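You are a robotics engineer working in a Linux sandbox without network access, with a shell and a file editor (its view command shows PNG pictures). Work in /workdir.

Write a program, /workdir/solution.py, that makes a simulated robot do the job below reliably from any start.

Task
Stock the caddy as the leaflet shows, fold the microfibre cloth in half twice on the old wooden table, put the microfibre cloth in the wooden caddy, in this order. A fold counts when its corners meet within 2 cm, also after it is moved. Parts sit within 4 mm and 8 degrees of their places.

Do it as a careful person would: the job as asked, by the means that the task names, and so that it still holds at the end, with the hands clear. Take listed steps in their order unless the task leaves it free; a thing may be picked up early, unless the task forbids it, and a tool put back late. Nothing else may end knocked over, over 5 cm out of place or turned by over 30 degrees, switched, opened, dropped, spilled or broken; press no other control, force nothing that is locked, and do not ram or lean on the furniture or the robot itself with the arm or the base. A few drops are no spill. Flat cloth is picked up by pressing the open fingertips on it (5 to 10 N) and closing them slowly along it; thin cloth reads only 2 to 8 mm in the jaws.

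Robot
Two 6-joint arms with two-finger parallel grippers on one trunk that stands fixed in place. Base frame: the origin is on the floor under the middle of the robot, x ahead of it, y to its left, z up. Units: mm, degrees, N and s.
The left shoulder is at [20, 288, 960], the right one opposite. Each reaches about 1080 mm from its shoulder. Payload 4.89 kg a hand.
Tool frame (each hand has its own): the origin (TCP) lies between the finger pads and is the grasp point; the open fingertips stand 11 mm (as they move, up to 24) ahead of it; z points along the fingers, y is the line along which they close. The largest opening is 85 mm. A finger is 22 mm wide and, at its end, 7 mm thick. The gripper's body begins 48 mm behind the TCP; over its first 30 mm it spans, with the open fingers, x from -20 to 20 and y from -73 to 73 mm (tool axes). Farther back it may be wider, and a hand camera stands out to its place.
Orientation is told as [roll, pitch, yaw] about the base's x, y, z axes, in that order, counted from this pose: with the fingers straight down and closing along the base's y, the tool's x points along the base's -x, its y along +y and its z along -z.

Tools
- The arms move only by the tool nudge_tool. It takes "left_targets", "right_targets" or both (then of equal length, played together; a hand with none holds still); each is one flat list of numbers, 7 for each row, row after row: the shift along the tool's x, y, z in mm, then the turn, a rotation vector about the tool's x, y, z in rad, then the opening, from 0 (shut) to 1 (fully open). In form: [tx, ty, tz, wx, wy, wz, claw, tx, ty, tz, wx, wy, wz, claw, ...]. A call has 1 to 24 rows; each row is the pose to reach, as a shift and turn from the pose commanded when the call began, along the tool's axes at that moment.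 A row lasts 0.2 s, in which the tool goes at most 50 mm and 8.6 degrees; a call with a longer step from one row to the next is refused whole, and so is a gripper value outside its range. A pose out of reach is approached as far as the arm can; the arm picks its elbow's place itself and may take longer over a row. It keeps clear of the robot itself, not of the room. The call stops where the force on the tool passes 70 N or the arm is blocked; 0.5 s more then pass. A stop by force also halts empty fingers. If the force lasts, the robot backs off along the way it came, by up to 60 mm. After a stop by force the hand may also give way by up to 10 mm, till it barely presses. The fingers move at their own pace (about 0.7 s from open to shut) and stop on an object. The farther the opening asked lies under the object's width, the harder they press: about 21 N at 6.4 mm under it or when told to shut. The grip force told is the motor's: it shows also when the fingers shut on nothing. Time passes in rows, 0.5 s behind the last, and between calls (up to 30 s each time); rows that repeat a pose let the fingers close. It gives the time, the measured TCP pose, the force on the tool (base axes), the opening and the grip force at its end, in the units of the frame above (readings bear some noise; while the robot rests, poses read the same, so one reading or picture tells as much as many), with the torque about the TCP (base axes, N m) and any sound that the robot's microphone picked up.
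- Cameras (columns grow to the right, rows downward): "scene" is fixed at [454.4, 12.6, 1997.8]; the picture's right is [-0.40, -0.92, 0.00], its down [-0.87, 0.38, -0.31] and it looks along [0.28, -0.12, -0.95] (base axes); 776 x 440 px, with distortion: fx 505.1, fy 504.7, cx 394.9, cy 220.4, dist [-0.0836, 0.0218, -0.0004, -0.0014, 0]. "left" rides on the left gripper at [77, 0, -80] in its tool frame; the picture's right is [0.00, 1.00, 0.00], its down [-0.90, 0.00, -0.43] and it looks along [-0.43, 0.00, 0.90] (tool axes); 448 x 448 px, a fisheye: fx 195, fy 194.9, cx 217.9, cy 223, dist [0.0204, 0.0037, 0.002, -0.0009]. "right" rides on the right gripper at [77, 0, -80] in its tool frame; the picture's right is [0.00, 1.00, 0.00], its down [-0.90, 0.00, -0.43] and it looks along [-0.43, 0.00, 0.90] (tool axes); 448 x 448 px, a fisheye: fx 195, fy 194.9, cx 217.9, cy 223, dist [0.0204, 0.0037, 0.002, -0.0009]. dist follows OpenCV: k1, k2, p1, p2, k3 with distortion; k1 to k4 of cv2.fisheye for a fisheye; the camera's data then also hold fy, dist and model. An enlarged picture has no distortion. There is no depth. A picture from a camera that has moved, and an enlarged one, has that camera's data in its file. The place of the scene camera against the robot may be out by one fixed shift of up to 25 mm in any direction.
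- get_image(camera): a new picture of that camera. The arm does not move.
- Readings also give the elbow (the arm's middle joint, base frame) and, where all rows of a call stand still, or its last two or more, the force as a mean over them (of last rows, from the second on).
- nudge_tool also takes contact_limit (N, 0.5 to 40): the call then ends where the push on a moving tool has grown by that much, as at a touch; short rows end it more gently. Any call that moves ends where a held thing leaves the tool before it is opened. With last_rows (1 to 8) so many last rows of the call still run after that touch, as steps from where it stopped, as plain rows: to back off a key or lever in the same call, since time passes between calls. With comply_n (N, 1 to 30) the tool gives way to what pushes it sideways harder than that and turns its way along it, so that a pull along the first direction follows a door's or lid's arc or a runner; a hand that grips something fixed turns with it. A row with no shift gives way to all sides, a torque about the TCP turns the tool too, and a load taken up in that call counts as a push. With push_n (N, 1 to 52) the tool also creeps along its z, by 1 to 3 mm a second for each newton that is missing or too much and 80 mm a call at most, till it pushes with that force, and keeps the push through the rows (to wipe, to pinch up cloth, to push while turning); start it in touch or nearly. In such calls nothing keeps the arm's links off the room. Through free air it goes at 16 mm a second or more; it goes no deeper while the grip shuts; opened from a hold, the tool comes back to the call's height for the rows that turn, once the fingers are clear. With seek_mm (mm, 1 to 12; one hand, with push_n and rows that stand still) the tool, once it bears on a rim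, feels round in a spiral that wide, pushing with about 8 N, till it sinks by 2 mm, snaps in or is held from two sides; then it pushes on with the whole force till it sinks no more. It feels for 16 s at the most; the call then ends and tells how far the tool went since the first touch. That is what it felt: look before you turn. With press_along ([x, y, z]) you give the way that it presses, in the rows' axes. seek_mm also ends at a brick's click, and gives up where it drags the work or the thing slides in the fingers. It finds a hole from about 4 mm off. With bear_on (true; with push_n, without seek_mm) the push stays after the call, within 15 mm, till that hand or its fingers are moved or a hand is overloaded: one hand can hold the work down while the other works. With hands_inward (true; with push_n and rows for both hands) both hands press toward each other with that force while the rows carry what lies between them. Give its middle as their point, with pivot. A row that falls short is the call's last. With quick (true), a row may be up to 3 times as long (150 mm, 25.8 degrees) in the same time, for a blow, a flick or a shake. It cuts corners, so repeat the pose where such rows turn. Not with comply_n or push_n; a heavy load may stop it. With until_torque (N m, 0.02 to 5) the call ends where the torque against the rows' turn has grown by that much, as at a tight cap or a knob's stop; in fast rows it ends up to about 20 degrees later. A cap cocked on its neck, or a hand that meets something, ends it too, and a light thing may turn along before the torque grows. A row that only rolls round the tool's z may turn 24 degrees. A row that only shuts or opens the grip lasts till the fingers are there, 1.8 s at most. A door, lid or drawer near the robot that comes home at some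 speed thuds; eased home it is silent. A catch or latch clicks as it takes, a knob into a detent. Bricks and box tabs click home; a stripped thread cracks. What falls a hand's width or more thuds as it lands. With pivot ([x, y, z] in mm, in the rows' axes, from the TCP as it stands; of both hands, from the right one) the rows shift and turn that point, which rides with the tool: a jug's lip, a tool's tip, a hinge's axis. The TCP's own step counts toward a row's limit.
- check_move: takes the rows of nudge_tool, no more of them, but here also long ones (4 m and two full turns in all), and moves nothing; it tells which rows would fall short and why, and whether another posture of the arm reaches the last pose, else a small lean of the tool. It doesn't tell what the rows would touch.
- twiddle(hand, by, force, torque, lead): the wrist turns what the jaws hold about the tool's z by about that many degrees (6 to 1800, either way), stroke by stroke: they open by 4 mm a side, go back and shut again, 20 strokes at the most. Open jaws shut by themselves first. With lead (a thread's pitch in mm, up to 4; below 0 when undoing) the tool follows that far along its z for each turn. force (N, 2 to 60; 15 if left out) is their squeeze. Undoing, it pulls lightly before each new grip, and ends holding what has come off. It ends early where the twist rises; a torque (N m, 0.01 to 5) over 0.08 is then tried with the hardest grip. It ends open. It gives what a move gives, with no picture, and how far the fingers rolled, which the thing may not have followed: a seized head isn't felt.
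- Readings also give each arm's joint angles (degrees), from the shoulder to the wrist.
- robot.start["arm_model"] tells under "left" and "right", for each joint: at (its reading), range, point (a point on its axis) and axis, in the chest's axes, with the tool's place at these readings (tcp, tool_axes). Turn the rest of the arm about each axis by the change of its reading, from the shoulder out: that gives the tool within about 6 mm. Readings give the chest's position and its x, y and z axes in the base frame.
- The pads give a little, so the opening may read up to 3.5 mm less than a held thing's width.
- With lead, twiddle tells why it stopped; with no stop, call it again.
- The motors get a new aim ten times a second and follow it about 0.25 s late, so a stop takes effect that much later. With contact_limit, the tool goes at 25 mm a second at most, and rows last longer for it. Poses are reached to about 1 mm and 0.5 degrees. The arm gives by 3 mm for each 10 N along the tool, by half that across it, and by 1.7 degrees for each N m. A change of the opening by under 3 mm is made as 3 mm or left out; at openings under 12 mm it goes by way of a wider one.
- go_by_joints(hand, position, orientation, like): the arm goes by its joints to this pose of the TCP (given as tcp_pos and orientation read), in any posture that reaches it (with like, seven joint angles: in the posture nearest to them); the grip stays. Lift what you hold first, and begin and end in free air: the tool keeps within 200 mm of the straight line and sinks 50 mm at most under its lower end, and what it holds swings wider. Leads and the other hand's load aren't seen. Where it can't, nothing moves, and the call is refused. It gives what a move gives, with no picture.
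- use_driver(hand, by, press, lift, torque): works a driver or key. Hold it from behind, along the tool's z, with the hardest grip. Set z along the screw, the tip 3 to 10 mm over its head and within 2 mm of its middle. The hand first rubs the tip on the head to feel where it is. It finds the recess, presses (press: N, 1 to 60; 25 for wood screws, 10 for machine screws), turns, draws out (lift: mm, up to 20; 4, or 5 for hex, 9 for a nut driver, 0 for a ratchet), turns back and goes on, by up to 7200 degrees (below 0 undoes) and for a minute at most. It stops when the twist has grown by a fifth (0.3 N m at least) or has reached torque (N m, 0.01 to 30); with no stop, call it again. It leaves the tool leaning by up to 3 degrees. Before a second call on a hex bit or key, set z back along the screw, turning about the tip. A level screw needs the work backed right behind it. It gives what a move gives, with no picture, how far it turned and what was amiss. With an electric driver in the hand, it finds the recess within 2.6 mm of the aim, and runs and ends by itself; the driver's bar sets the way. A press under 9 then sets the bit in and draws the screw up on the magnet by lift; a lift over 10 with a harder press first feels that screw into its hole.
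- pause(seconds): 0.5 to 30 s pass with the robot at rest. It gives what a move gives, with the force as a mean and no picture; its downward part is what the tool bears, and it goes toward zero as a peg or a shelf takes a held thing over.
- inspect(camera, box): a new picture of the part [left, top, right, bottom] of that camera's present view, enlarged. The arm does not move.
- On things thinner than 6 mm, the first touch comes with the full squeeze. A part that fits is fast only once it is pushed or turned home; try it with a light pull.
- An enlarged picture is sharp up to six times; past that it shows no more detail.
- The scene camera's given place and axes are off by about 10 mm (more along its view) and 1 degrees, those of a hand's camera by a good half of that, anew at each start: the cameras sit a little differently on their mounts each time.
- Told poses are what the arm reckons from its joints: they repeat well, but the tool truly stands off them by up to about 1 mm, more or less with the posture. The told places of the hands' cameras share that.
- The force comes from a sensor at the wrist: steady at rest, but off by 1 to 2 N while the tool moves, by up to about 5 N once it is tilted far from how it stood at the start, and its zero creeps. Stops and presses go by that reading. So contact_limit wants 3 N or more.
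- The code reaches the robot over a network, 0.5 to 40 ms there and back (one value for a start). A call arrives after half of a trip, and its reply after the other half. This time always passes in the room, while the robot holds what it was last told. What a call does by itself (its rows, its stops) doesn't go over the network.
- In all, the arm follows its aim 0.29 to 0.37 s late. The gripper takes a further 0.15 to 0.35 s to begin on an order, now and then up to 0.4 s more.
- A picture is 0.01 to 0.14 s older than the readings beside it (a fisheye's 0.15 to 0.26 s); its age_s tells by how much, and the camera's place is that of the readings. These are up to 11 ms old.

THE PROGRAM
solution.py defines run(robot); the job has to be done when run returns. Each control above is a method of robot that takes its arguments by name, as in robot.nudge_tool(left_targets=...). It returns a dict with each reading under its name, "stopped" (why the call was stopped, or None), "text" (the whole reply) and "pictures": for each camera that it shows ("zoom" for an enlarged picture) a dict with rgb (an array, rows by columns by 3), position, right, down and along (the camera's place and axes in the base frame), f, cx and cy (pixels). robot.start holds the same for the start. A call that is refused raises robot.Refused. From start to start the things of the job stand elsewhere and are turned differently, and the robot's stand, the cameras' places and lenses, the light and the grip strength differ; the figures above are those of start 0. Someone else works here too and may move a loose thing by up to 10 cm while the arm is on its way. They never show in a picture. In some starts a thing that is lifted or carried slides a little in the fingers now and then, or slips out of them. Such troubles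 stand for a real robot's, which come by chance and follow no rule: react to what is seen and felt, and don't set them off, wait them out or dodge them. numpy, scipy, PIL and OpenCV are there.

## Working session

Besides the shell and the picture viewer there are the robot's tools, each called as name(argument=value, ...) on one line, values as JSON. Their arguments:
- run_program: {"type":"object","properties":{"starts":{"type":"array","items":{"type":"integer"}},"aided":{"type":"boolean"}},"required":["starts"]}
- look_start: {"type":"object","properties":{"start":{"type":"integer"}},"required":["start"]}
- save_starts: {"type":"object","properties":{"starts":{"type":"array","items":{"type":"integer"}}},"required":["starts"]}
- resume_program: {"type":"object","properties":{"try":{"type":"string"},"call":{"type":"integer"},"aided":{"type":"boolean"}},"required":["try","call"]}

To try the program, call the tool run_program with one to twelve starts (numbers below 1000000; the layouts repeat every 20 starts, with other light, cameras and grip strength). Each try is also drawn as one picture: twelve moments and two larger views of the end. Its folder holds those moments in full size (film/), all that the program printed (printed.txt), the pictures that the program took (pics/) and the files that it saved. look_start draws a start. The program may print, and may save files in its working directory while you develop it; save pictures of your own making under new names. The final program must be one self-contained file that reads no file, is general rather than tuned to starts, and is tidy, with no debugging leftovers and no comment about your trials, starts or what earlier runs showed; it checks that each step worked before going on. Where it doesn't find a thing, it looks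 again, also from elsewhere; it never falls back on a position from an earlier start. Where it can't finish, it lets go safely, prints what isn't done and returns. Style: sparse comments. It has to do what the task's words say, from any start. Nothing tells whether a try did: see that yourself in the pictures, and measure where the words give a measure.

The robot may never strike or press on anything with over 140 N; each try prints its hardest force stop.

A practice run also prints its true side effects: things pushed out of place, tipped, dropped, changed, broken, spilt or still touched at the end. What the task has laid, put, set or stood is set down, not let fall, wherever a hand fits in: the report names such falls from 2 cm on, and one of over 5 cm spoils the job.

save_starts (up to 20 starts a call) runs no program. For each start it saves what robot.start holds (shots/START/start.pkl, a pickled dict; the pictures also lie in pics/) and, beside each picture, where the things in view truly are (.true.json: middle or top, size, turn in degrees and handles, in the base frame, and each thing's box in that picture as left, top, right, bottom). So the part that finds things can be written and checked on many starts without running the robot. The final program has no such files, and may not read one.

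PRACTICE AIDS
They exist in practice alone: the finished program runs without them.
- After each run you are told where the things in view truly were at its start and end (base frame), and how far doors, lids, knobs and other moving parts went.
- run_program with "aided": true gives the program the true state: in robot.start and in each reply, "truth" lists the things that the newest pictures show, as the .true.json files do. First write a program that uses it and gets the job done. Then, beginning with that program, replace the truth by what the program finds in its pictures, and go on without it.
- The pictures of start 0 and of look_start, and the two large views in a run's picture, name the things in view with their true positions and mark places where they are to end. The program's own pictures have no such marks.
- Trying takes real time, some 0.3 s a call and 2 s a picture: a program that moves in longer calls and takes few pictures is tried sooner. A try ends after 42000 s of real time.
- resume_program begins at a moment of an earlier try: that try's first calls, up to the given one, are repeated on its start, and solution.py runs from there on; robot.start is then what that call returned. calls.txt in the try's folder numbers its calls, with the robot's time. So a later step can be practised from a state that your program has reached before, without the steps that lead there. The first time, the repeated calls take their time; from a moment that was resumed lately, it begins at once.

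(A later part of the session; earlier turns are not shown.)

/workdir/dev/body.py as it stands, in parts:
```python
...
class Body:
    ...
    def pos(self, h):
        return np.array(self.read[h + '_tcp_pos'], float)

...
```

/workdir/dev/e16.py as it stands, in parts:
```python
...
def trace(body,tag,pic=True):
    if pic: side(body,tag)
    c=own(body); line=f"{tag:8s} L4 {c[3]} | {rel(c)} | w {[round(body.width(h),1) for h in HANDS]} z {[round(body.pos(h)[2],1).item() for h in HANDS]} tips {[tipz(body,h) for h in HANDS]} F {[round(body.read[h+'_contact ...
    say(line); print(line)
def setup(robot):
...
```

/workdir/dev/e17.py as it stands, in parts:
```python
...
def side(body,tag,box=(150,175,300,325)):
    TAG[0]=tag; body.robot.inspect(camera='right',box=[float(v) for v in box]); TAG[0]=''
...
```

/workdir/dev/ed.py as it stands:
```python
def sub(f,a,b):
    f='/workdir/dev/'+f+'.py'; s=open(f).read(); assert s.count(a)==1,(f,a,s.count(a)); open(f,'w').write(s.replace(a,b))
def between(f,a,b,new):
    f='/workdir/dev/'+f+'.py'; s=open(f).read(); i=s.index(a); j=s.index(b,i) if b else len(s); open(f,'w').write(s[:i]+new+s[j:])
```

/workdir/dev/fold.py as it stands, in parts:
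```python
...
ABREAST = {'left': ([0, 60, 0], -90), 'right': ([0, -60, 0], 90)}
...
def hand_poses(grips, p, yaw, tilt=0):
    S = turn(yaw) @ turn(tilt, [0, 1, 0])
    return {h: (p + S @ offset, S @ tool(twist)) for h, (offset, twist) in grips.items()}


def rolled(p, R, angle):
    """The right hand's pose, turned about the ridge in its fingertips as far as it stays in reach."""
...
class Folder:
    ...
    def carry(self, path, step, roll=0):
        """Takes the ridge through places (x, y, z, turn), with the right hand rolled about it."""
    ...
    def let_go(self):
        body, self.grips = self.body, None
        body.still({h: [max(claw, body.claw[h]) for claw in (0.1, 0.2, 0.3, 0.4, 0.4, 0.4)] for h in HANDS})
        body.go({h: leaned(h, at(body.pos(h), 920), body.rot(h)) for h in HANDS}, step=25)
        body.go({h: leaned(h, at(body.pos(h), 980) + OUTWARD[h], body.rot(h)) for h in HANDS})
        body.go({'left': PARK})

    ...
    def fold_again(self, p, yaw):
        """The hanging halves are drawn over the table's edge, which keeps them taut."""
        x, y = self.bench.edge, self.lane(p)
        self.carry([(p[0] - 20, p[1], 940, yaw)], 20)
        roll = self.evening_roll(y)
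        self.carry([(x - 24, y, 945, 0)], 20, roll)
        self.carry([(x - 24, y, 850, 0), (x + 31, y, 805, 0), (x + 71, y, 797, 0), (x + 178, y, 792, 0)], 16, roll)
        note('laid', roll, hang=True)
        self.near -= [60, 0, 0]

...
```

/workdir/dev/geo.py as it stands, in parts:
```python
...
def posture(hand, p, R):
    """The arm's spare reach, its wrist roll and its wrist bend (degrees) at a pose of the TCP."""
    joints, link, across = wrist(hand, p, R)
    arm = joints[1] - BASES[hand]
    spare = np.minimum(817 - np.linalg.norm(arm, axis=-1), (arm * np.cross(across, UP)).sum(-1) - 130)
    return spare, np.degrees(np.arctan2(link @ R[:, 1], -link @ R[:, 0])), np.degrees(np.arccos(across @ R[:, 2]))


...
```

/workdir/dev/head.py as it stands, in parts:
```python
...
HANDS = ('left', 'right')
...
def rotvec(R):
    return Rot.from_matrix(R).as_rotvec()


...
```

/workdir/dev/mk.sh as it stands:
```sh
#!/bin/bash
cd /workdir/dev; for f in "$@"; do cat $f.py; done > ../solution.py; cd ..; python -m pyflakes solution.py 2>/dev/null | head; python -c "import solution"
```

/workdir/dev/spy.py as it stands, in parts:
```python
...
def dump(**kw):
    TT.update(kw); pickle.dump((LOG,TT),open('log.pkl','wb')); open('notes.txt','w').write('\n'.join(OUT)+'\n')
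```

```bash
cd /workdir && cat dev/spy.py dev/geo.py dev/j53.py dev/rep2.py; ls runs | tail -30; sed -n 150,200p runs/056_start461/calls.txt | cut -c1-220
```

```text
# ---- development only ----
import pickle, time, traceback
np.set_printoptions(precision=1, suppress=True, linewidth=200)
LOG=[]; TT={}; TAG=['']; OUT=[]; CLOCK=[0]; NCALL=[0]
def say(*a):
    OUT.append(f'{NCALL[0]:3d} {CLOCK[0]:5.0f} '+' '.join(f'{x:.2f}' if isinstance(x,(float,np.floating)) else str(x) for x in a))
def true_of(kind):
    return ([t for (n,top),t in TT.items() if not top and n.endswith(kind.name)]+[None])[0]
def corners():
    t=TT.get(('microfibre cloth',False))
    if not t: return ''
    c=np.array(t['own_corners']); c=c[np.argsort(c[:,2])]; D=np.linalg.norm((c[:,None]-c[None])[...,:2],axis=2)
    return ' '.join('%d,%d,%d'%tuple(q) for q in c)+' max%d'%D.max()
SPY=[]
def note(*a,thing=None,caddy=None,cloth=None,hang=False):
    a=list(a)
    if hang and SPY and 'truth' in SPY[0].start:
        for cam in ('right','left','scene'):
            t=[t for t in SPY[0].r.get_image(camera=cam)['truth'] if 'cloth' in t['name']]; NCALL[0]+=1
            if t: c=np.array(t[0]['own_corners'])[[2,3,0,1]]; a+=['L4',c[3],'|',' '.join('%d,%d,%d'%tuple(q) for q in (c-c[3])[:3])]; break
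    if cloth is not None: a+=['\n        seen',' '.join('%d,%d'%tuple(q[:2].round()) for q in cloth.corners),'\n        true',corners()]
    if thing is not None:
        t=true_of(thing.kind); a+=[thing.middle,'tilt',round(float(np.degrees(np.arccos(np.clip(thing.axis[2],-1,1)))),1)]
        if t: a+=['err',thing.middle-t['centre'],t['tilt']]
    if caddy is not None:
        t=TT.get(('wooden caddy',False)); a+=[caddy]
        if t: a+=['err',caddy[:3]-[*t['centre'][:2],t['yaw']+90]]
    if LOG: LOG[-1].setdefault('notes',[]).append(list(map(str,a[:3]))); LOG[-1]['tag']=LOG[-1]['tag'] or ' '.join(map(str,a[:2]))
    say(*a)
class Spy:
    def __init__(s, robot):
        SPY[:]=[s]; s.r=robot; s.start=robot.start; s.Refused=robot.Refused; s.last=dict(robot.start); s.note(robot.start)
    def note(s, r):
        CLOCK[0]=r.get('clock',CLOCK[0])
        for t in r.get('truth') or []:
            k=t['name'],'top' in t; old=TT.get(k); TT[k]=t
            if old and 'cloth' not in t['name'] and 'centre' in t and old['centre'][2]<812 and t['centre'][2]<812 and np.linalg.norm(np.subtract(old['centre'],t['centre']))>4: say('   TRUTH moved',t['name'],old['centre'],t['centre'],t.get('tilt'))
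        if 'clock' in r and 'right_tcp_pos' in r: s.last=r
        if r.get('stopped') and 'as much as was asked' not in r['stopped']: say('   STOP', r['stopped'][:110], r.get('right_tcp_pos'))
        for k in r:
            if 'heard' in k or 'reach' in k: say('   ', k, r[k])
    def __getattr__(s, name):
        def call(**kw):
            r=getattr(s.r,name)(**kw); NCALL[0]+=1; s.note(r)
            if name in('get_image','inspect'):
                L=s.last; o=L['right_orientation']
                LOG.append(dict(tag=TAG[0],t=L['clock'],n=NCALL[0],pic=next(iter(r['pictures'].values())),p=np.array(L['right_tcp_pos']),R=tool(o[2],o[1],o[0]),w=L['right_gripper_width'],truth=r.get('truth'),left=(L['left_tcp_pos'],L['left_orientation'])))
            return r
        return call
def dump(**kw):
    TT.update(kw); pickle.dump((LOG,TT),open('log.pkl','wb')); open('notes.txt','w').write('\n'.join(OUT)+'\n')


def tips(width):
    """How far the fingertips stand ahead of the TCP."""
    return float(np.interp(width, [0, 21, 42, 64, 85], [24, 24, 22.1, 17.7, 10.7]))


def hand_boxes(width):
    """Fingers, links, body, wrist and camera as boxes in the tool's frame."""
    w, t = width / 2, tips(width)
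    return np.array([[[-12, w, t - 38], [12, w + 8, t]],
                     [[-12, -w - 8, t - 38], [12, -w, t]],
                     [[-20, w + 1, -48], [20, w + 29, t - 36]],
                     [[-20, -w - 29, -48], [20, -w - 1, t - 36]],
                     [[-20, -73, -78], [20, 73, -48]],
                     [[-38, -65, -110], [38, 65, -78]],
                     [[-54, -45, -290], [45, 45, -78]],
                     [[38, -26, -120], [102, 26, -58]]], float)


def underhang(R, width):
    """How far the hand reaches below the TCP."""
    boxes = hand_boxes(width)
    return -np.minimum(boxes[:, 0] * R[2], boxes[:, 1] * R[2]).sum(1).min()


def wrist(hand, p, R):
    """The two joints behind the hand, the link that leads on from them and the normal of the arm's plane."""
    side = 1 if hand == 'left' else -1
    w = p - 242 * R[:, 2] - BASES[hand]
    a = np.arctan2(w[..., 1], w[..., 0]) + side * np.arcsin(134 / np.maximum(np.hypot(w[..., 0], w[..., 1]), 134))
    across = np.stack([-np.sin(a), np.cos(a), 0 * a], -1)
    link = unit(np.cross(R[:, 2], across))
    return BASES[hand] + w - 100 * link + np.array([0 * across, 134 * side * across]), link, across


def posture(hand, p, R):
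    """The arm's spare reach, its wrist roll and its wrist bend (degrees) at a pose of the TCP."""
    joints, link, across = wrist(hand, p, R)
    arm = joints[1] - BASES[hand]
    spare = np.minimum(817 - np.linalg.norm(arm, axis=-1), (arm * np.cross(across, UP)).sum(-1) - 130)
    return spare, np.degrees(np.arctan2(link @ R[:, 1], -link @ R[:, 0])), np.degrees(np.arccos(across @ R[:, 2]))


def reachable(hand, p, R, spare=6):
    left, roll, bend = posture(hand, p, R)
    return (left > spare) & (np.abs(roll) < 164 + 8 * (spare < 4)) & (np.abs(bend - 90) < 62 + 4 * (spare < 4))


def leaned(hand, p, R, pivot=None):
    """The pose, tipped about a point (the fingertips) toward the arm's base as far as it takes to be in reach."""
    pivot = p + tips(0) * R[:, 2] if pivot is None else pivot
    for angle in range(0, 37, 2):
        S = turn(angle, np.cross(UP, BASES[hand] - p))
        if reachable(hand, pivot + S @ (p - pivot), S @ R):
            break
    return pivot + S @ (p - pivot), S @ R


def clearance(p, R, width, points):
    """Least distance, up to 40, of the right hand and wrist from the points and from just under the table's top."""
    joints = wrist('right', p, R)[0]
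    least = min(40.0, p[2] - underhang(R, width) - TABLE + 8, joints[:, 2].min() - 62 - TABLE,
                cdist(joints, points).min() - 62)
    q = (points - p) @ R
    q = q[(np.abs(q[:, 0] - 24) < 120) & (np.abs(q[:, 1]) < 115) & (q[:, 2] < 65)]
    boxes = hand_boxes(width)
    d = np.abs(q[:, None] - boxes.mean(1)) - (boxes[:, 1] - boxes[:, 0]) / 2
    return (np.linalg.norm(np.maximum(d, 0), axis=2) + np.minimum(d.max(2), 0)).min(initial=least)


def way(hand, p0, R0, p1, R1):
    """A straight move that turns about the upright the way the wrist allows: pose(t), length, angle."""
    q = Rot.from_matrix(R1 @ R0.T).as_quat()
    twist = (np.degrees(2 * np.arctan2(q[2], q[3])) + 180) % 360 - 180
    wanted = posture(hand, p0, R0)[1] - posture(hand, p1, R1)[1]
    twist += 360 * np.round((wanted - twist) / 360)
    lean = rotvec(R0.T @ turn(-twist) @ R1)
    shift = np.asarray(p1, float) - p0

    def pose(t):
        return p0 + t * shift, turn(t * twist) @ R0 @ Rot.from_rotvec(t * lean).as_matrix()

    return pose, np.linalg.norm(shift), abs(twist) + np.degrees(np.linalg.norm(lean))


def hand_cloud(width):
    return np.vstack([grid(*(np.linspace(a, b, int((b - a) / 9) + 2) for a, b in box.T)).reshape(-1, 3)
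                      for box in hand_boxes(width)])


def lowest_levels(tops, cell, shape):
    """For each cell of a height map, the least height of the shape's origin that keeps it on top."""
    shape = shape[np.argsort(shape[:, 2])]
    offsets, first = np.unique(np.round(shape[:, :2] / cell).astype(int), axis=0, return_index=True)
    pad = np.abs(offsets).max()
    padded, levels = np.pad(tops, pad), np.zeros_like(tops)
    for (i, j), z in zip(offsets + pad, shape[first, 2]):
        np.maximum(levels, padded[i:i + tops.shape[0], j:j + tops.shape[1]] - np.float32(z), out=levels)
    return levels


def cheapest_path(costs, heights, start, end):
    """The indices of the cheapest path through a grid of (turn, x, y); climbing counts as way."""
    index = np.arange(costs.size).reshape(costs.shape)
    cuts = {-1: (slice(1, None), slice(None, -1)), 0: (slice(None), slice(None)), 1: (slice(None, -1), slice(1, None))}
    weights, rows, columns = [], [], []
    for step in ((1, 0, 0), (0, 1, 0), (0, 0, 1), (0, 1, 1), (0, 1, -1)):
        a, b = zip(*(cuts[s] for s in step))
        weight = (costs[a] + costs[b]) * (np.linalg.norm(step) + np.abs(heights[a] - heights[b]))
        for values, part in ((weights, weight), (rows, index[a]), (columns, index[b])):
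            values.append(part[np.isfinite(weight)])
    graph = coo_matrix((np.concatenate(weights), (np.concatenate(rows), np.concatenate(columns))), (costs.size,) * 2)
    before = dijkstra(graph.tocsr(), False, index[end], True)[1]
    path = [index[start]]
    while before[path[-1]] >= 0:
        path.append(before[path[-1]])
    return np.unravel_index(path, costs.shape) if path[-1] == index[end] else None


def route(start, end, shape, points, ground, margin, nearest):
    """Poses that take a shape in the right hand from start to above end, low over the ground and round the points."""
    (p0, R0), (p1, R1) = start, end
    pose, _, angle = way('right', p0, R0, p1, R1)
    poses = [pose(t) for t in np.linspace(0, 1, int(angle / 10) + 2)]
    cell, low, high = max(4, margin / 2), np.minimum(p0, p1), np.maximum(p0, p1)
    cells = grid(*(np.arange(a - 300, b + 300, cell) for a, b in zip(low[:2], high[:2])), [0])[:, :, 0]

    def index(P):
        steps = np.round((P - cells[0, 0])[..., :2] / cell).astype(int)
        return tuple(np.clip(steps, 0, np.array(cells.shape[:2]) - 1).T)

    tops, k = ground(cells).astype('f4'), 2 * int(margin / cell) + 1
    under = cv2.erode(tops, np.ones((7, 7), 'u1'))
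    np.maximum.at(tops, index(points), points[:, 2])
    tops = cv2.dilate(tops, cv2.getStructuringElement(cv2.MORPH_ELLIPSE, (k, k)))
    corner = [min(low[0] - cell, max(nearest, low[0] - 150)), low[1] - 15, 0]
    allowed = ((cells >= corner) & (cells <= high + 120)).all(-1)
    levels, costs = np.zeros((2, len(poses), *tops.shape), 'f4')
    ball = 62 * unit(grid(np.arange(-8, 9), np.arange(-8, 9), [-4]).reshape(-1, 3))
    for i, (p, R) in enumerate(poses):
        joints = [joint - p + ball for joint in wrist('right', p, R)[0]]
        levels[i] = lowest_levels(tops, cell, np.vstack([shape @ R.T, *joints])) + LIFT
        bottom = levels[i] + (shape @ R[2]).min()
        ok = allowed & (bottom < ABOVE_ALL + 25)
        ok[ok] = reachable('right', cells[ok] + np.outer(levels[i][ok], UP), R, 2)
        costs[i] = np.where(ok, 1 + np.maximum(bottom - under, LIFT) / 6, np.inf)
    path = cheapest_path(costs, levels / cell, (0, *index(p0)), (len(poses) - 1, *index(p1)))
    if path is None:
        return None
    places = np.vstack([p0, cells[path[1:]][1:-1], p1])
    heights = maximum_filter(levels[path], 5, mode='nearest')
    return [(at(places[i], heights[i]), poses[path[0][i]][1]) for i in [*range(0, len(heights) - 1, 2), -1]]
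import numpy as np
exec(open('/workdir/dev/j28.py').read().split("\nR={")[0])
R={421:([698,-45,-90],[[819,-103,786],[821,12,782],[774,-45,812],[767,-122,807],[835,-45,815],[767,30,809]],[[567,-124,767],[579,-121,776],[580,-116,759],[575,-115,764]]),
425:([678,-143,-90],[[799,-200,786],[801,-84,782],[755,-142,812],[747,-218,807],[816,-142,815],[747,-66,809]],[[539,-215,768],[551,-218,777],[550,-216,759],[547,-211,764]]),
426:([722,-184,-87],[[844,-236,786],[841,-120,782],[798,-180,812],[794,-256,807],[859,-176,815],[787,-106,809]],[[585,-259,767],[595,-258,777],[597,-257,759],[590,-252,763]]),
427:([748,-131,-89],[[869,-187,786],[869,-70,782],[825,-129,812],[819,-206,807],[887,-126,815],[815,-53,809]],[[606,-209,766],[617,-212,776],[624,-212,759],[621,-205,764]]),
430:([647,-141,-94],[[763,-206,786],[773,-90,782],[722,-146,812],[711,-221,807],[784,-149,815],[721,-70,809]],[[503,-198,767],[514,-203,776],[518,-202,759],[511,-192,763]]),
432:([648,-145,-90],[[767,-202,786],[770,-86,782],[725,-145,812],[717,-220,807],[785,-144,815],[717,-68,809]],[[515,-222,768],[527,-225,777],[524,-218,759],[520,-219,764]]),
433:([653,-129,-90],[[773,-185,786],[774,-71,782],[729,-129,812],[722,-204,807],[790,-127,815],[721,-51,809]],[[520,-209,767],[531,-214,776],[533,-207,759],[527,-199,764]]),
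434:([730,-182,-88],[[852,-234,786],[849,-119,782],[806,-179,812],[801,-255,807],[869,-177,815],[795,-103,809]],[[594,-258,769],[607,-262,777],[601,-258,759],[598,-257,764]]),
435:([641,-94,-90],[[763,-152,786],[764,-35,782],[718,-94,812],[710,-169,807],[779,-93,815],[710,-17,809]],[[501,-165,767],[511,-166,776],[515,-167,759],[505,-157,763]]),
436:([661,-150,-94],[[777,-217,786],[787,-102,782],[737,-156,812],[724,-232,807],[798,-159,815],[735,-80,809]],[[524,-218,764],[536,-216,776],[542,-214,759],[535,-215,763]]),
437:([696,-102,-90],[[815,-161,786],[818,-45,782],[772,-103,812],[764,-179,807],[833,-102,815],[765,-27,809]],[[569,-163,769],[582,-162,777],[575,-156,759],[571,-161,764]]),
439:([762,-96,-91],[[881,-157,786],[885,-41,782],[838,-97,812],[829,-175,807],[899,-99,815],[832,-21,809]],[[617,-169,767],[627,-169,777],[632,-170,759],[623,-163,763]])}
if __name__=='__main__':
    for s,(c,i,k) in R.items(): show(s,k); seats(s,np.array(c,float),i)
import sys,glob,re
for d in sorted(glob.glob(f'/workdir/runs/{sys.argv[1]}_start*'),key=lambda d:int(d.split('start')[1])):
    L=open(d+'/notes.txt').read().split('\n'); print('##',d.split('_')[-1]); last=None
    for i,l in enumerate(L):
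        if re.search('RETRY|STOP|heard|reach|Error',l): print('  ',l[:130])
        elif re.search(' (ends|laid) ',l): print('     ',re.sub(r'L4 \[.*?\] ','',l[10:]))
        elif ' pinch ' in l and last and int(last.split('max')[1])<100: print('      pinch',re.findall(r'\((\d+\.\d)',l))
        elif '  true ' in l:
            if l!=last and int(l.split('max')[1])<100:
                c=[list(map(int,q.split(','))) for q in l.split()[1:5]]; print('      LIES',' '.join('%d,%d'%(q[0]-c[3][0],q[1]-c[3][1]) for q in c[:3]),l.split()[-1])
            last=l
052_start410
052_start414
053_start421
053_start425
053_start426
053_start427
053_start430
053_start432
053_start433
053_start434
053_start435
053_start436
053_start437
053_start439
054_start437
055_start437
056_start440
056_start442
056_start443
056_start444
056_start448
056_start449
056_start451
056_start458
056_start461
056_start467
056_start474
056_start479
057_start461
058_start461
150 325.3 s nudge_tool
151 327.7 s nudge_tool
152 329.5 s nudge_tool
153 330.9 s nudge_tool
154 334.5 s nudge_tool
155 336.5 s nudge_tool
156 336.5 s get_image
157 340.1 s nudge_tool
158 343.9 s nudge_tool
159 346.1 s nudge_tool
160 348.9 s nudge_tool
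161 348.9 s get_image
162 360.5 s nudge_tool
163 362.9 s nudge_tool
164 364.4 s nudge_tool
165 365.4 s pause
166 365.5 s inspect
167 367.5 s nudge_tool
168 369.5 s nudge_tool
169 371.1 s nudge_tool
170 372.3 s nudge_tool
171 374.3 s nudge_tool
172 377.6 s nudge_tool
173 379.4 s nudge_tool
174 380.8 s nudge_tool
175 383.8 s nudge_tool
176 387.3 s nudge_tool
177 387.3 s get_image
178 391.7 s nudge_tool
179 394.9 s nudge_tool
180 396.7 s nudge_tool
181 398.7 s nudge_tool
182 398.7 s get_image
183 400.5 s nudge_tool
184 402.2 s nudge_tool
185 403.6 s nudge_tool
186 406.8 s nudge_tool
187 410.6 s nudge_tool
188 410.6 s get_image
189 415.1 s nudge_tool
190 419.1 s nudge_tool
191 420.9 s nudge_tool
192 422.9 s nudge_tool
193 422.9 s get_image
194 424.7 s nudge_tool
195 427.3 s nudge_tool
196 428.7 s nudge_tool
197 431.9 s nudge_tool
198 435.6 s nudge_tool
199 435.6 s get_image
200 440.0 s nudge_tool
```

```bash
cd /workdir && cat dev/head.py dev/scene.py; cat runs/057*/printed.txt runs/058*/printed.txt; ls runs/057*/pics runs/058*/pics
```

```text
"""Stock the caddy as its leaflet shows, fold the cloth in half twice and lay it in the caddy."""
from collections import namedtuple
from contextlib import suppress
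from functools import partial

import cv2
import numpy as np
from scipy.ndimage import gaussian_filter1d, maximum_filter
from scipy.optimize import least_squares
from scipy.sparse import coo_matrix
from scipy.sparse.csgraph import dijkstra
from scipy.spatial.distance import cdist
from scipy.spatial.transform import Rotation as Rot

HANDS = ('left', 'right')
BASES = {'left': np.array([60.0, 420.0, 960.0]), 'right': np.array([60.0, -420.0, 960.0])}
OUTWARD = {'left': np.array([0.0, 130.0, 0.0]), 'right': np.array([0.0, -130.0, 0.0])}
UP = np.array([0.0, 0.0, 1.0])
TABLE = 750.0
RIM, FLOOR = TABLE + 30, TABLE + 6
LIFT = 20.0
ABOVE_ALL = TABLE + 140

# In the leaflet's order. hole: x, y, radius in the caddy's frame (x toward the holes).
# parts: stacked cylinders (from, to, radius, colour). hold: height and width where it is gripped.
Kind = namedtuple('Kind', 'name hole hold parts')
KINDS = [
    Kind('screw jar', (120, -58, 28), (44, 56),
         ((1.5, 27.5, 27, 'orange'), (27.5, 49, 27.2, 'any'), (49, 52, 26, 'orange'), (52, 59, 28, 'orange'),
          (59, 61, 26.5, 'orange'))),
    Kind('grease tub', (122, 58, 24), (40, 48),
         ((1.5, 44, 23, 'green'), (44, 50, 24, 'green'), (50, 52, 22.5, 'green'))),
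    Kind('cleaner can', (76, 0, 20), (76, 38),
         ((1.5, 87, 19, 'blue'), (87, 90, 17, 'blue'), (90, 109, 18, 'white'), (109, 112, 15.6, 'white'))),
    Kind('oil bottle', (69, -76, 16), (52, 30),
         ((1.5, 68, 15, 'yellow'), (68, 79.5, 7.7, 'red'), (79.5, 90, 3.6, 'red'), (90, 102, 1.8, 'red'))),
    Kind('torch', (138, 1, 14), (99, 31),
         ((1.5, 94, 13, 'black'), (94, 116, 15.5, 'black'), (116, 117.5, 13, 'white'))),
    Kind('brush', (69, 76, 12), (51, 22),
         ((1.5, 61, 11, 'red'), (61, 75.5, 10.3, 'any'), (75.5, 87, 10.5, 'grey'), (87, 96, 11.5, 'grey'),
          (96, 107, 8.7, 'grey'))),
]
# Hue rises from the first figure to the second and falls from the third to the fourth; then saturation's rise.
HUES = {'red': (-20, -8, 12, 17, (0.3, 0.5)), 'orange': (8, 13, 23, 28, (0.2, 0.45)),
        'yellow': (34, 39, 54, 64, (0.52, 0.66)), 'green': (70, 100, 165, 185, (0.08, 0.2)),
        'blue': (192, 206, 235, 255, (0.14, 0.3))}


class Failed(Exception):
    """The job can't go on."""


class Retry(Exception):
    """This attempt at a step came to nothing."""


def unit(v):
    v = np.asarray(v, float)
    return v / np.maximum(np.linalg.norm(v, axis=-1, keepdims=True), 1e-9)


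def at(p, z):
    return np.array([p[0], p[1], z], float)


def apart(P, q):
    """Level distance."""
    return np.linalg.norm(np.asarray(P)[..., :2] - np.asarray(q)[..., :2], axis=-1)


def turn(deg, axis=UP):
    return Rot.from_rotvec(unit(axis) * np.radians(deg)).as_matrix()


def tool(yaw=0.0, pitch=0.0, roll=0.0):
    return Rot.from_euler('xyz', [roll, pitch, yaw], degrees=True).as_matrix() @ np.diag([-1.0, 1.0, -1.0])


def rotvec(R):
    return Rot.from_matrix(R).as_rotvec()


def heading(v):
    return float(np.degrees(np.arctan2(v[1], v[0])))


def ramp(x, a, b):
    return np.clip((x - a) / (b - a), 0, 1)


def grid(*axes):
    return np.stack(np.meshgrid(*axes, indexing='ij'), -1).astype(float)


def ring(n):
    a = np.linspace(0, 2 * np.pi, n, endpoint=False)
    return np.c_[np.cos(a), np.sin(a), np.zeros(n)]


class Caddy:
    def __init__(self, pose):
        self.pose = np.array(pose, float)
        self.top, self.frame = caddy_frame(self.pose)

    def point(self, x, y, z):
        return at(self.top + self.frame @ [x, y, 0], z)

    def seated(self, kind):
        return Thing(kind, self.point(*kind.hole[:2], FLOOR))

    def ground(self, P):
        """The height of the wood under the points, with the holes taken as closed."""
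        x, y = np.moveaxis((P - self.top) @ self.frame, -1, 0)[:2]
        within = (x > -154) & (x < 45) & (np.abs(y) < 97)
        return np.where(within, FLOOR, np.where((np.abs(x) < 160) & (np.abs(y) < 103), RIM, TABLE))

    def blocks(self, eye, P, grow=0.0):
        hit = np.zeros(P.shape[:-1], bool)
        for z in (RIM - 1, RIM - 9, RIM - 17):
            t = (eye[2] - z) / np.maximum(eye[2] - P[..., 2:], 1)
            hit |= (P[..., 2] < z - grow) & (self.ground(eye + t * (P - eye)) > z)
        return hit

    def cloud(self):
        P = caddy_edges(())[0]
        P = np.vstack([P, P - 13 * UP, grid(np.arange(50, 160, 9), np.arange(-99, 100, 9), [0]).reshape(-1, 3)])
        return at(self.top, RIM) + P @ self.frame.T


def page(across, up):
    """Points of the leaflet's front page, from the middle of its footprint."""
    across, up = np.broadcast_arrays(np.asarray(across, float), np.asarray(up, float))
    return np.stack([96 * up - 88, 210 * across, 265 * up], -1).reshape(-1, 3)


def find_leaflet(views, near):
    """The middle and the turn of the leaflet that stands behind the caddy, and a rating."""
    t = np.linspace(0, 1, 9)
    inner = np.vstack([page(1.9 * t - 0.95, 0.03), page(-0.965, 0.8 * t), page(0.965, 0.8 * t)])
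    outer = np.vstack([page(1.9 * t - 0.95, 0.0) - [14, 0, 0], page(-1.07, 0.8 * t), page(1.07, 0.8 * t)])
    feet = near + grid(np.arange(220, 560, 8), np.arange(-160, 480, 8), [0]).reshape(-1, 3)
    best = -1.0, None, None
    for yaw in range(-27, 28, 3):
        total, count = np.zeros((2, len(feet)))
        for view in views:
            A, B = (feet[:, None] + P @ turn(yaw).T for P in (inner, outer))
            seen = view.sees(A[:, 1::3]).repeat(3, 1)
            a, b = (view.flat(view.tint('pale'), P) for P in (A, B))
            total += (seen * view.shows('white', A) * np.tanh((a - b) / 0.08)).sum(1)
            count += seen.sum(1)
        rating = total / (count + 15)
        if rating.max() > best[0]:
            best = rating.max(), feet[rating.argmax()], yaw
    return best[1], best[2], best[0]


def leaflet_cloud(foot, yaw):
    front = page(*np.meshgrid(np.linspace(-1.02, 1.02, 36), np.linspace(0, 1, 24))) - [5, 0, 0]
    return foot + np.vstack([front, front[np.abs(front[:, 1]) > 205] * [-1, 1, 1]]) @ turn(yaw).T


def find_edge(views, caddy):
    """The x of the table's near edge, and a rating."""
    xs = np.arange(caddy.top[0] - 420, caddy.top[0] - 140)
    G = grid(xs, caddy.top[1] + np.arange(-160, 480, 8), [TABLE])[:, :, 0]
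    total, count = np.zeros((2, len(xs)))
    for view in views:
        seen = view.sees(G, [caddy])
        near, far = (sum(view.flat(view.tone[..., 0], G + [s * d, 0, 0]) for d in (2, 5, 9)) / 3 for s in (-1, 1))
        total += (seen * np.tanh((far - near) / 2)).sum(1)
        count += seen.sum(1)
    rating = gaussian_filter1d(total / (count + 20), 2)
    return float(xs[rating.argmax()]), rating.max()


def find_cloth(view, near, things):
    """The cloth's outline, and the share of it that is in plain view."""
    steps = np.arange(-330, 331)
    G = grid(near[0] + steps, near[1] + steps, [TABLE + 8])[:, :, 0]
    blue = view.flat(view.tone[..., 2] - view.tone[..., 0], G)
    seen = cv2.resize(view.sees(G[::4, ::4], things).astype('u1'), blue.shape, interpolation=cv2.INTER_NEAREST)
    sure = (view.flat(view.tint('blue'), G) > 0.7) & (seen > 0)
    if sure.sum() < 3000:
        return None, 0.0
    mask = view.flat(cv2.dilate(view.tint('blue'), np.ones((5, 5))), G) > 0.8
    mask &= blue > 0.3 * np.median(blue[sure]) - 0.3
    mask = cv2.morphologyEx(mask.astype('u1') * seen, cv2.MORPH_OPEN, np.ones((5, 5), 'u1'))
    contours = [c[:, 0] for c in cv2.findContours(mask, cv2.RETR_EXTERNAL, cv2.CHAIN_APPROX_NONE)[0]
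                if cv2.contourArea(c) > 3000]
    if not contours:
        return None, 0.0
    j, i = max(contours, key=lambda c: cv2.contourArea(c) * np.exp(-np.linalg.norm(c.mean(0) - 330) / 150)).T
    return G[i, j], cv2.erode(seen, np.ones((9, 9), 'u1'), borderValue=0)[i, j].mean()


def layer_ends(view, patch):
    """Where the layers of a hanging cloth end along a patch's second axis (0.5 mm cells), first and last layer."""
    red, _, blue = cv2.split(cv2.GaussianBlur(view.flat(view.tone, patch), (0, 0), 1))
    tint = (blue - red) / (blue + red + 1)
    mask = cv2.morphologyEx((tint > np.median(tint[:, :20]) + 0.07).astype('u1'), cv2.MORPH_OPEN, np.ones((5, 5)))
    ends = np.where(mask.any(1), mask.argmax(1) / 2, 99)
    level = np.flatnonzero((maximum_filter(ends, 7) + maximum_filter(-ends, 7) < 3) & (ends < ends.min() + 18))
    return ends[level[[0, -1]]] if ends.min() > 3 and len(level) and 30 < np.ptp(level) < 160 else None


class Patch:
    """A four-cornered piece of cloth. corners: near left, near right, far right, far left."""

    def __init__(self, outline):
        points = outline[:, :2].astype('f4')
        yaw = (cv2.minAreaRect(points)[2] + 45) % 90 - 45
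        ways = np.array([[-1, 1, 0], [-1, -1, 0], [1, -1, 0], [1, 1, 0]]) @ turn(yaw).T
        reach = outline @ ways.T
        self.corners = nl, nr, fr, fl = np.array([outline[r > r.max() - 2.5].mean(0) for r in reach.T])
        self.outline, self.middle = outline, self.corners.mean(0)
        self.yaw = heading(fr + fl - nr - nl)
        self.frame = turn(self.yaw)
        self.sides = np.linalg.norm(self.corners - np.roll(self.corners, -1, 0), axis=1)
        self.size = np.array([self.sides[1::2].mean(), self.sides[::2].mean()])
        self.area = cv2.contourArea(points)
hands [465.3 272.5 945.3] [465.7 153.  946.5] [1.9, -0.4, 89.7] edge 489.0 L4 [439. 140. 794.] 36,1,-15 29,-2,-13 9,-4,-16
hands [464.8 272.2 850.2] [466.2 152.6 850.4] [2.1, 0.1, 89.8] edge 489.0 L4 [441. 140. 698.] 39,2,54 53,8,-12 12,-3,-17
runs/057_start461/pics:
203_right.json
203_right.png
204_scene.json
204_scene.png
205_left.json
205_left.png
206_right.json
206_right.png
207_right.json
207_right.png
208_left.json
208_left.png
209_zoom.json
209_zoom.png

runs/058_start461/pics:
205_right.json
205_right.png
206_scene.json
206_scene.png
207_left.json
207_left.png
208_right.json
208_right.png
209_right.json
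209_right.png
210_left.json
210_left.png
211_zoom.json
211_zoom.png
```

```bash
cd /workdir && cat > dev/t_low.py <<'E'
import numpy as np
src=''.join(open(f'/workdir/dev/{m}.py').read() for m in 'head geo see items scene body bench stock fold'.split())
exec(src)
np.set_printoptions(precision=0,suppress=True,linewidth=200)
for x in (375,390,415,465,520):
  for y in (100,175,260,300):
    out=[]
    for z in (945,860):
        P=hand_poses(ABREAST,np.array([x,y,z],float),0)
        out.append(('L',np.array(posture('left',*P['left']))))
        for roll in (-25,0,25):
            p,R=rolled(*P['right'],roll)
            got=np.degrees(np.linalg.norm(rotvec(P['right'][1].T@R)))
            out.append((roll,int(round(got)),np.array(posture('right',p,R))))
    print(x,y,*[' '.join(map(str,o)) for o in out[4:]],sep=' | ')
E
python dev/t_low.py; grep -h "edge" runs/052_start*/notes.txt | head -20
```

```text
375 | 100 | L [156.  70.  90.] | -25 25 [259. -42. 109.] | 0 0 [311. -48.  90.] | 25 25 [275. -58.  76.]
375 | 175 | L [110.  81.  90.] | -25 25 [329. -37. 110.] | 0 0 [291. -43.  90.] | 25 25 [220. -53.  74.]
375 | 260 | L [72. 96. 90.] | -25 25 [268. -32. 111.] | 0 0 [218. -38.  90.] | 25 25 [154. -48.  73.]
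375 | 300 | L [ 61. 104.  90.] | -25 25 [230. -31. 112.] | 0 0 [182. -36.  90.] | 25 25 [122. -46.  72.]
390 | 100 | L [168.  70.  90.] | -25 25 [265. -43. 109.] | 0 0 [320. -49.  90.] | 25 25 [265. -59.  76.]
390 | 175 | L [124.  81.  90.] | -25 25 [335. -38. 110.] | 0 0 [284. -44.  90.] | 25 25 [211. -53.  74.]
390 | 260 | L [88. 96. 90.] | -25 25 [263. -34. 111.] | 0 0 [211. -39.  90.] | 25 25 [145. -48.  73.]
390 | 300 | L [ 77. 103.  90.] | -25 25 [225. -32. 112.] | 0 0 [175. -37.  90.] | 25 25 [113. -46.  72.]
415 | 100 | L [189.  72.  90.] | -25 25 [277. -46. 108.] | 0 0 [330. -51.  90.] | 25 25 [247. -60.  77.]
415 | 175 | L [147.  82.  90.] | -25 25 [333. -40. 110.] | 0 0 [270. -46.  90.] | 25 25 [194. -55.  75.]
415 | 260 | L [114.  96.  90.] | -25 25 [254. -36. 111.] | 0 0 [199. -41.  90.] | 25 25 [130. -50.  73.]
415 | 300 | L [104. 102.  90.] | -25 25 [217. -34. 111.] | 0 0 [164. -39.  90.] | 25 25 [ 99. -48.  73.]
465 | 100 | L [232.  73.  90.] | -25 25 [304. -49. 107.] | 0 0 [299. -54.  90.] | 25 25 [211. -62.  78.]
465 | 175 | L [195.  83.  90.] | -25 25 [310. -44. 108.] | 0 0 [242. -49.  90.] | 25 25 [160. -57.  76.]
465 | 260 | L [165.  95.  90.] | -25 25 [234. -39. 110.] | 0 0 [173. -44.  90.] | 25 25 [ 99. -52.  74.]
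465 | 300 | L [157. 101.  90.] | -25 25 [197. -37. 110.] | 0 0 [139. -41.  90.] | 25 25 [ 69. -50.  73.]
520 | 100 | L [281.  75.  90.] | -25 25 [337. -53. 106.] | 0 0 [262. -57.  90.] | 25 25 [169. -64.  78.]
520 | 175 | L [247.  84.  90.] | -25 25 [281. -48. 107.] | 0 0 [208. -52.  90.] | 25 25 [121. -59.  77.]
520 | 260 | L [221.  94.  90.] | -25 25 [208. -43. 109.] | 0 0 [142. -47.  90.] | 25 25 [ 62. -55.  75.]
520 | 300 | L [214.  99.  90.] | -25 25 [173. -41. 109.] | 0 0 [109. -44.  90.] | 25 25 [ 33. -53.  74.]
```

```bash
cd /workdir && python - <<'E'
from PIL import Image
a=[Image.open(f).convert('RGB').resize((500,500)) for f in ['runs/057_start461/pics/209_zoom.png','runs/057_start461/pics/208_left.png','runs/058_start461/pics/211_zoom.png','runs/058_start461/pics/210_left.png']]
m=Image.new('RGB',(1000,1000))
for i,im in enumerate(a): m.paste(im,(500*(i%2),500*(i//2)))
m.save('pics/m.png')
E
```

```text
(no output)
```

View /workdir/pics/m.png

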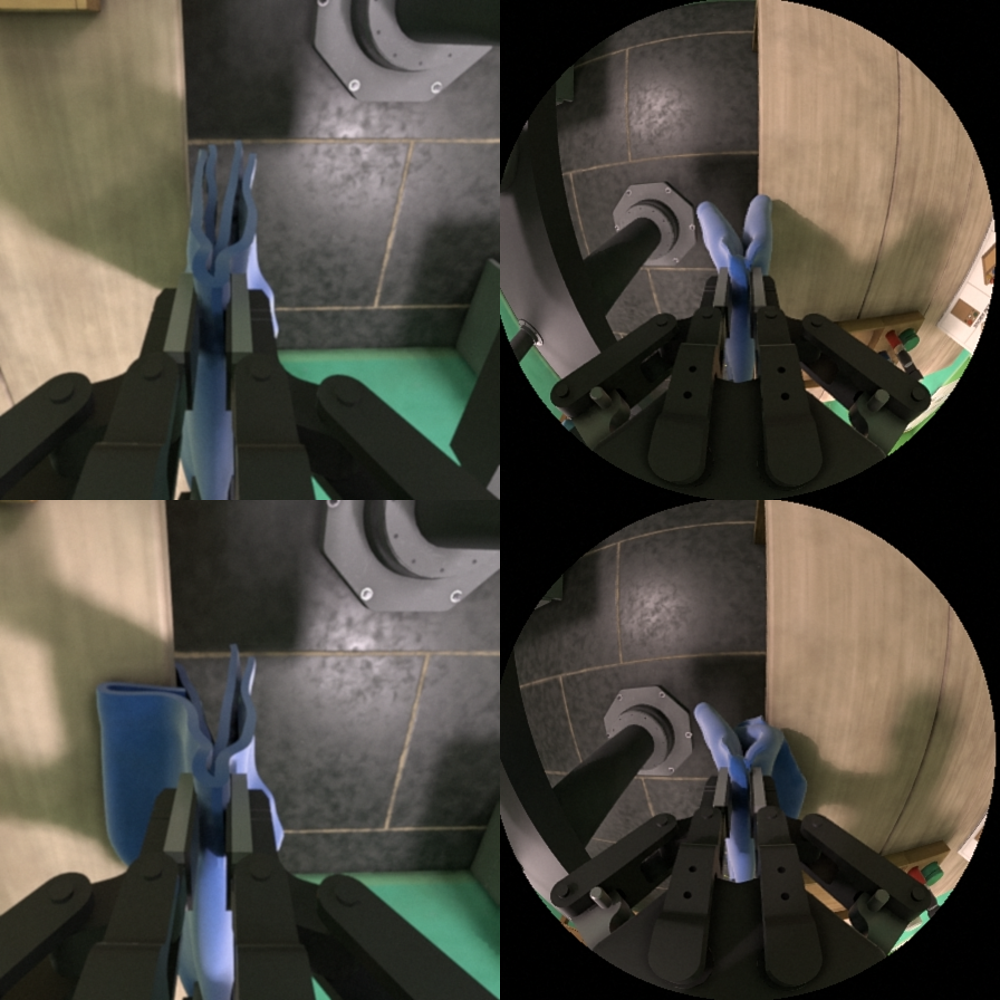

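```bash
cd /workdir && python - <<'E'
exec(open('dev/ed.py').read())
sub('fold','''        """The hanging halves are drawn over the table's edge, which keeps them taut."""''','''        """The hanging halves are lowered well clear of the table's edge, then drawn over it, which keeps them taut."""''')
sub('fold','''        self.carry([(x - 24, y, 945, 0)], 20, roll)
''','''        self.carry([(x - 62, y, 945, 0), (x - 62, y, 865, 0)], 20, roll)
''')
E
cat > dev/e24.py <<'E'
def run(robot):
    try:
        f,body,_,_=setup(robot); f.grips=ABREAST; body.claw={h:0 for h in HANDS}
        x,y=f.bench.edge,(body.pos('left')+body.pos('right'))[1]/2; roll=-2
        trace(body,'hang',False)
        for q,step in (((x-62,y,945,0),20),((x-62,y,865,0),20),((x-24,y,850,0),16)):
            f.carry([q],step,roll); trace(body,'at',False); body.robot.get_image(camera='left'); side(body,'x',(120,130,330,340))
        f.carry([(x + 31, y, 805, 0), (x + 71, y, 797, 0), (x + 178, y, 792, 0)], 16, roll); trace(body,'laid',False)
        f.let_go(); trace(body,'end',False)
    except Exception: print(traceback.format_exc()[-600:])
    dump()
E
dev/mk.sh head geo see items scene body bench stock fold spy e16 e24
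```

```text
(no output)
```

resume_program(try="056_start461", call=166, aided=true)

```text
start 461: the program ran to its end; ended at 387 s after 27 calls; force stops 0; side effects: none; picture: runs/059_start461/film.png
truly, at the start (base frame, mm): wooden caddy middle [698.0, -45.0, 765.0], turned -90.0 degrees; orange screw jar middle [534.0, -260.0, 780.0], turned -48.0 degrees; green grease tub middle [734.0, -195.0, 776.0], turned 138.0 degrees; blue cleaner can middle [920.0, -193.0, 806.0], turned 117.0 degrees; yellow oil bottle middle [842.0, -247.0, 801.0], turned -49.0 degrees; small black torch middle [916.0, -115.0, 809.0], turned 91.0 degrees; red round brush middle [605.0, -225.0, 803.0], turned -70.0 degrees; microfibre cloth middle [760.0, 253.0, 753.0], its own corners [[575.0, 400.0, 754.0], [613.0, 79.0, 753.0], [934.0, 111.0, 754.0], [896.0, 432.0, 753.0]], 100% lying open; old wooden table top [890.0, 300.0, 750.0], turned -90.0 degrees; wooden caddy top [643.0, -45.0, 756.0], turned -90.0 degrees
truly, at the end (base frame, mm): wooden caddy middle [698.0, -45.0, 765.0], turned -90.0 degrees; orange screw jar middle [817.0, -104.0, 786.0], turned -48.0 degrees; green grease tub middle [820.0, 11.0, 782.0], turned 138.0 degrees; blue cleaner can middle [774.0, -46.0, 812.0], turned 131.0 degrees; yellow oil bottle middle [767.0, -122.0, 807.0], turned -86.0 degrees; small black torch middle [835.0, -44.0, 815.0], turned 85.0 degrees; red round brush middle [767.0, 30.0, 809.0], turned -138.0 degrees; microfibre cloth middle [608.0, 217.0, 762.0], its own corners [[518.0, 138.0, 761.0], [528.0, 142.0, 770.0], [532.0, 143.0, 753.0], [527.0, 142.0, 758.0]], 26% lying open; old wooden table top [890.0, 300.0, 750.0], turned -90.0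 degrees; wooden caddy top [643.0, -45.0, 756.0], turned -90.0 degrees; vice jaw middle [490.0, 780.0, 820.0], slid to 0.0 (shut 0.0, open 80.0); vice screw bar middle [415.0, 780.0, 796.0], turned to 0.0 degrees (shut 0.0, open 200.0)
truly, parts that move: vice jaw slides from 0 (shut) to 80 (open) mm: 0 at the start, 0 to 0 on the way, 0 at the end; vice screw bar turns from 0 (shut) to 200 (open) degrees: 0 at the start, 0 to 0 on the way, 0 at the end
hang     L4 [568. 141. 822.] | 34,1,-14 28,-3,-13 8,-5,-16 | w [10.5, 8.7] z [974.3, 975.0] tips ['200.3/200.3', '201.0/201.0'] F [0.4, 0.8]
at       L4 [404. 141. 792.] | 35,1,-14 29,-3,-12 7,-5,-15 | w [10.5, 8.7] z [944.4, 945.2] tips ['170.4/170.4', '171.4/171.1'] F [0.5, 0.8]
at       L4 [405. 141. 712.] | 32,1,-13 26,-3,-12 10,-5,-15 | w [10.5, 8.7] z [865.6, 865.8] tips ['91.6/91.6', '92.0/91.7'] F [0.4, 0.9]
at       L4 [449. 142. 696.] | 23,-1,-13 18,-4,-12 12,-5,-15 | w [10.5, 8.7] z [849.7, 849.7] tips ['75.7/75.7', '75.9/75.6'] F [0.1, 0.8]
laid     L4 [534. 140. 770.] | 5,1,-17 0,0,-12 -9,-5,-8 | w [10.5, 8.7] z [793.0, 792.4] tips ['19.0/19.0', '18.6/18.3'] F [0.8, 2.1]
end      L4 [528. 142. 770.] | 4,1,-17 -1,0,-12 -10,-4,-9 | w [85.2, 33.9] z [1079.7, 979.8] tips ['319.1/318.9', '207.7/206.3'] F [-0.1, 1.3]
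```

```bash
cd /workdir && grep -h " ends " runs/052_start*/notes.txt | cut -c1-150; ls runs/049*/pics runs/050*/pics | head -40; cat runs/049*/printed.txt runs/050*/printed.txt runs/051*/printed.txt
```

```text
176   379 ends [38.5 33.5] L4 [567. 100. 823.] | 27,-1,-14 21,5,-16 12,3,-16
199   429 ends [36.5 36.5] L4 [561.  99. 851.] | 22,4,-17 17,14,-20 12,6,-20
202   412 ends [42.  30.5] L4 [571. 146. 820.] | 29,-10,-10 23,-4,-9 17,1,-14
226   459 ends [37. 46.] L4 [565. 140. 850.] | 31,4,-20 23,9,-12 11,9,-19
175   373 ends [40. 33.] L4 [505. 100. 825.] | 44,-3,-18 38,3,-17 8,5,-16
199   422 ends [42.  32.5] L4 [507. 104. 856.] | 31,-4,-21 21,2,-14 12,5,-18
179   412 ends [42.5 33.5] L4 [519. 104. 824.] | 29,-5,-18 23,-1,-18 7,1,-16
202   458 ends [41.5 38.5] L4 [518. 105. 855.] | 33,3,-21 18,9,-21 13,5,-18
172   379 ends [41. 39.] L4 [521. 104. 822.] | 28,2,-16 20,-4,-14 11,-3,-17
195   425 ends [41.5 43. ] L4 [514. 104. 852.] | 49,6,-15 17,2,-15 11,0,-20
168   393 ends [42.5 35.5] L4 [517. 102. 822.] | 27,-4,-14 22,-2,-13 6,2,-14
191   441 ends [38.5 34.5] L4 [513.  99. 852.] | 31,1,-18 22,2,-11 12,4,-17
171   361 ends [37.5 36.5] L4 [574.  98. 822.] | 27,3,-14 21,8,-14 16,2,-15
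194   406 ends [35.5 32. ] L4 [566.  97. 848.] | 40,-1,-10 29,12,-16 6,5,-16
170   372 ends [42.5 34. ] L4 [616. 103. 823.] | 25,-6,-14 20,-3,-13 6,5,-15
193   421 ends [37.5 36. ] L4 [614. 102. 850.] | 32,2,-16 25,5,-13 6,8,-18
166   366 ends [40.5 34.5] L4 [559. 143. 824.] | 46,-3,-14 40,1,-16 11,1,-17
189   416 ends [37.5 32. ] L4 [564. 144. 852.] | 43,-1,-14 19,7,-21 14,3,-20
171   375 ends [38.  34.5] L4 [509.  97. 825.] | 36,1,-18 30,2,-16 11,4,-17
195   424 ends [44.  37.5] L4 [510. 102. 852.] | 41,-2,-14 27,4,-13 10,5,-17
167   361 ends [36.5 37. ] L4 [524.  98. 822.] | 30,5,-16 20,4,-14 10,2,-16
191   409 ends [33.  33.5] L4 [513.  96. 847.] | 38,4,-15 25,6,-13 16,2,-16
165   368 ends [41.  36.5] L4 [611. 104. 824.] | 43,0,-18 36,2,-17 11,-1,-16
188   415 ends [40.  37.5] L4 [614. 104. 852.] | 23,3,-17 17,6,-17 12,2,-18
runs/049_start390/pics:
222_right.json
222_right.png
223_scene.json
223_scene.png
224_left.json
224_left.png
225_right.json
225_right.png
226_right.json
226_right.png
228_right.json
228_right.png
231_right.json
231_right.png
233_right.json
233_right.png
236_right.json
236_right.png
239_right.json
239_right.png

runs/050_start390/pics:
224_right.json
224_right.png
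225_scene.json
225_scene.png
226_left.json
226_left.png
227_right.json
227_right.png
228_right.json
228_right.png
230_right.json
230_right.png
233_right.json
233_right.png
235_right.json
235_right.png
238_right.json
402.0 []
variant B -22
hang     L4 [519.  97. 853.] | 31,7,-21 20,9,-19 12,5,-20 | w [12.8, 12.0] z [974.9, 975.4] tips ['200.9/200.9', '201.4/201.4'] F [-0.5, -0.5]
at -200  L4 [ 428. -203.  848.] | 23,7,-19 17,8,-16 11,5,-19 | w [12.8, 12.0] z [972.6, 971.6] tips ['198.6/198.6', '201.5/197.1'] F [-0.4, -0.2]
at -150  L4 [ 450. -206.  769.] | 30,8,-16 24,11,-15 19,7,-16 | w [12.4, 12.0] z [885.3, 883.4] tips ['111.3/111.3', '113.4/108.9'] F [0.2, 0.8]
at -105  L4 [ 450. -210.  779.] | 29,9,-26 10,11,-20 3,6,-21 | w [12.4, 12.0] z [845.2, 843.7] tips ['71.2/71.2', '73.7/69.2'] F [0.1, 1.3]
at -17   L4 [ 527. -217.  777.] | 0,7,-18 -4,10,-13 -11,4,-9 | w [12.4, 12.0] z [798.7, 797.0] tips ['24.7/24.7', '27.0/22.5'] F [0.3, 2.9]
end      L4 [ 519. -215.  777.] | -2,7,-18 -6,10,-13 -13,4,-10 | w [34.0, 34.4] z [918.0, 917.7] tips ['145.2/145.1', '153.1/140.1'] F [-0.6, 0.5]
403.0 []
variant B -22
hang     L4 [518.  97. 853.] | 30,7,-21 19,9,-19 11,5,-20 | w [12.8, 12.0] z [974.9, 975.4] tips ['200.9/200.9', '201.4/201.4'] F [-0.3, -0.6]
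at -200  L4 [ 428. -203.  848.] | 24,7,-19 18,7,-16 12,5,-19 | w [12.8, 12.0] z [972.8, 971.6] tips ['198.8/198.8', '201.5/197.1'] F [-0.2, 0.9]
at -150  L4 [ 451. -206.  768.] | 29,7,-15 22,10,-14 18,7,-15 | w [12.4, 12.0] z [884.8, 883.9] tips ['110.8/110.8', '113.9/109.4'] F [-0.1, 0.4]
at -105  L4 [ 449. -209.  778.] | 31,8,-25 11,11,-19 4,6,-22 | w [12.4, 12.0] z [845.3, 843.4] tips ['71.3/71.3', '73.4/68.9'] F [-0.2, 1.2]
at -17   L4 [ 527. -218.  777.] | 1,8,-18 -3,10,-13 -11,5,-9 | w [12.4, 12.0] z [799.0, 797.4] tips ['25.0/25.0', '27.4/22.9'] F [0.3, 2.0]
end      L4 [ 519. -215.  777.] | -1,7,-18 -5,10,-13 -13,4,-10 | w [34.0, 34.4] z [917.4, 917.6] tips ['144.7/144.5', '153.1/140.0'] F [-0.7, 0.3]
403.1 ['zoom']
variant C -22
hang     L4 [517.  97. 853.] | 32,7,-21 19,9,-19 11,5,-20 | w [12.8, 12.0] z [974.7, 975.6] tips ['200.7/200.7', '201.6/201.6'] F [-0.5, -0.7]
at -150  L4 [ 478. -206.  847.] | 25,8,-18 17,8,-15 12,6,-18 | w [12.4, 12.0] z [974.2, 971.9] tips ['200.2/200.2', '201.8/197.4'] F [-0.6, 0.7]
at -135  L4 [ 458. -205.  781.] | 57,5,-22 45,9,-22 29,5,5 | w [12.4, 12.0] z [893.9, 893.2] tips ['119.9/119.9', '123.2/118.7'] F [0.2, 0.9]
at -90   L4 [ 465. -213.  785.] | 50,15,-26 36,21,-24 7,6,-27 | w [12.4, 12.0] z [842.4, 840.0] tips ['68.4/68.4', '70.0/65.5'] F [0.3, 1.5]
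at -17   L4 [ 527. -217.  768.] | 23,16,-9 10,22,-9 -10,5,-9 | w [12.8, 12.0] z [799.8, 797.6] tips ['25.8/25.8', '27.6/23.1'] F [3.4, 3.5]
end      L4 [ 517. -212.  769.] | 24,15,-10 11,22,-10 -9,6,-10 | w [34.0, 34.4] z [916.1, 917.1] tips ['143.3/143.2', '152.5/139.5'] F [-0.9, 0.7]
```

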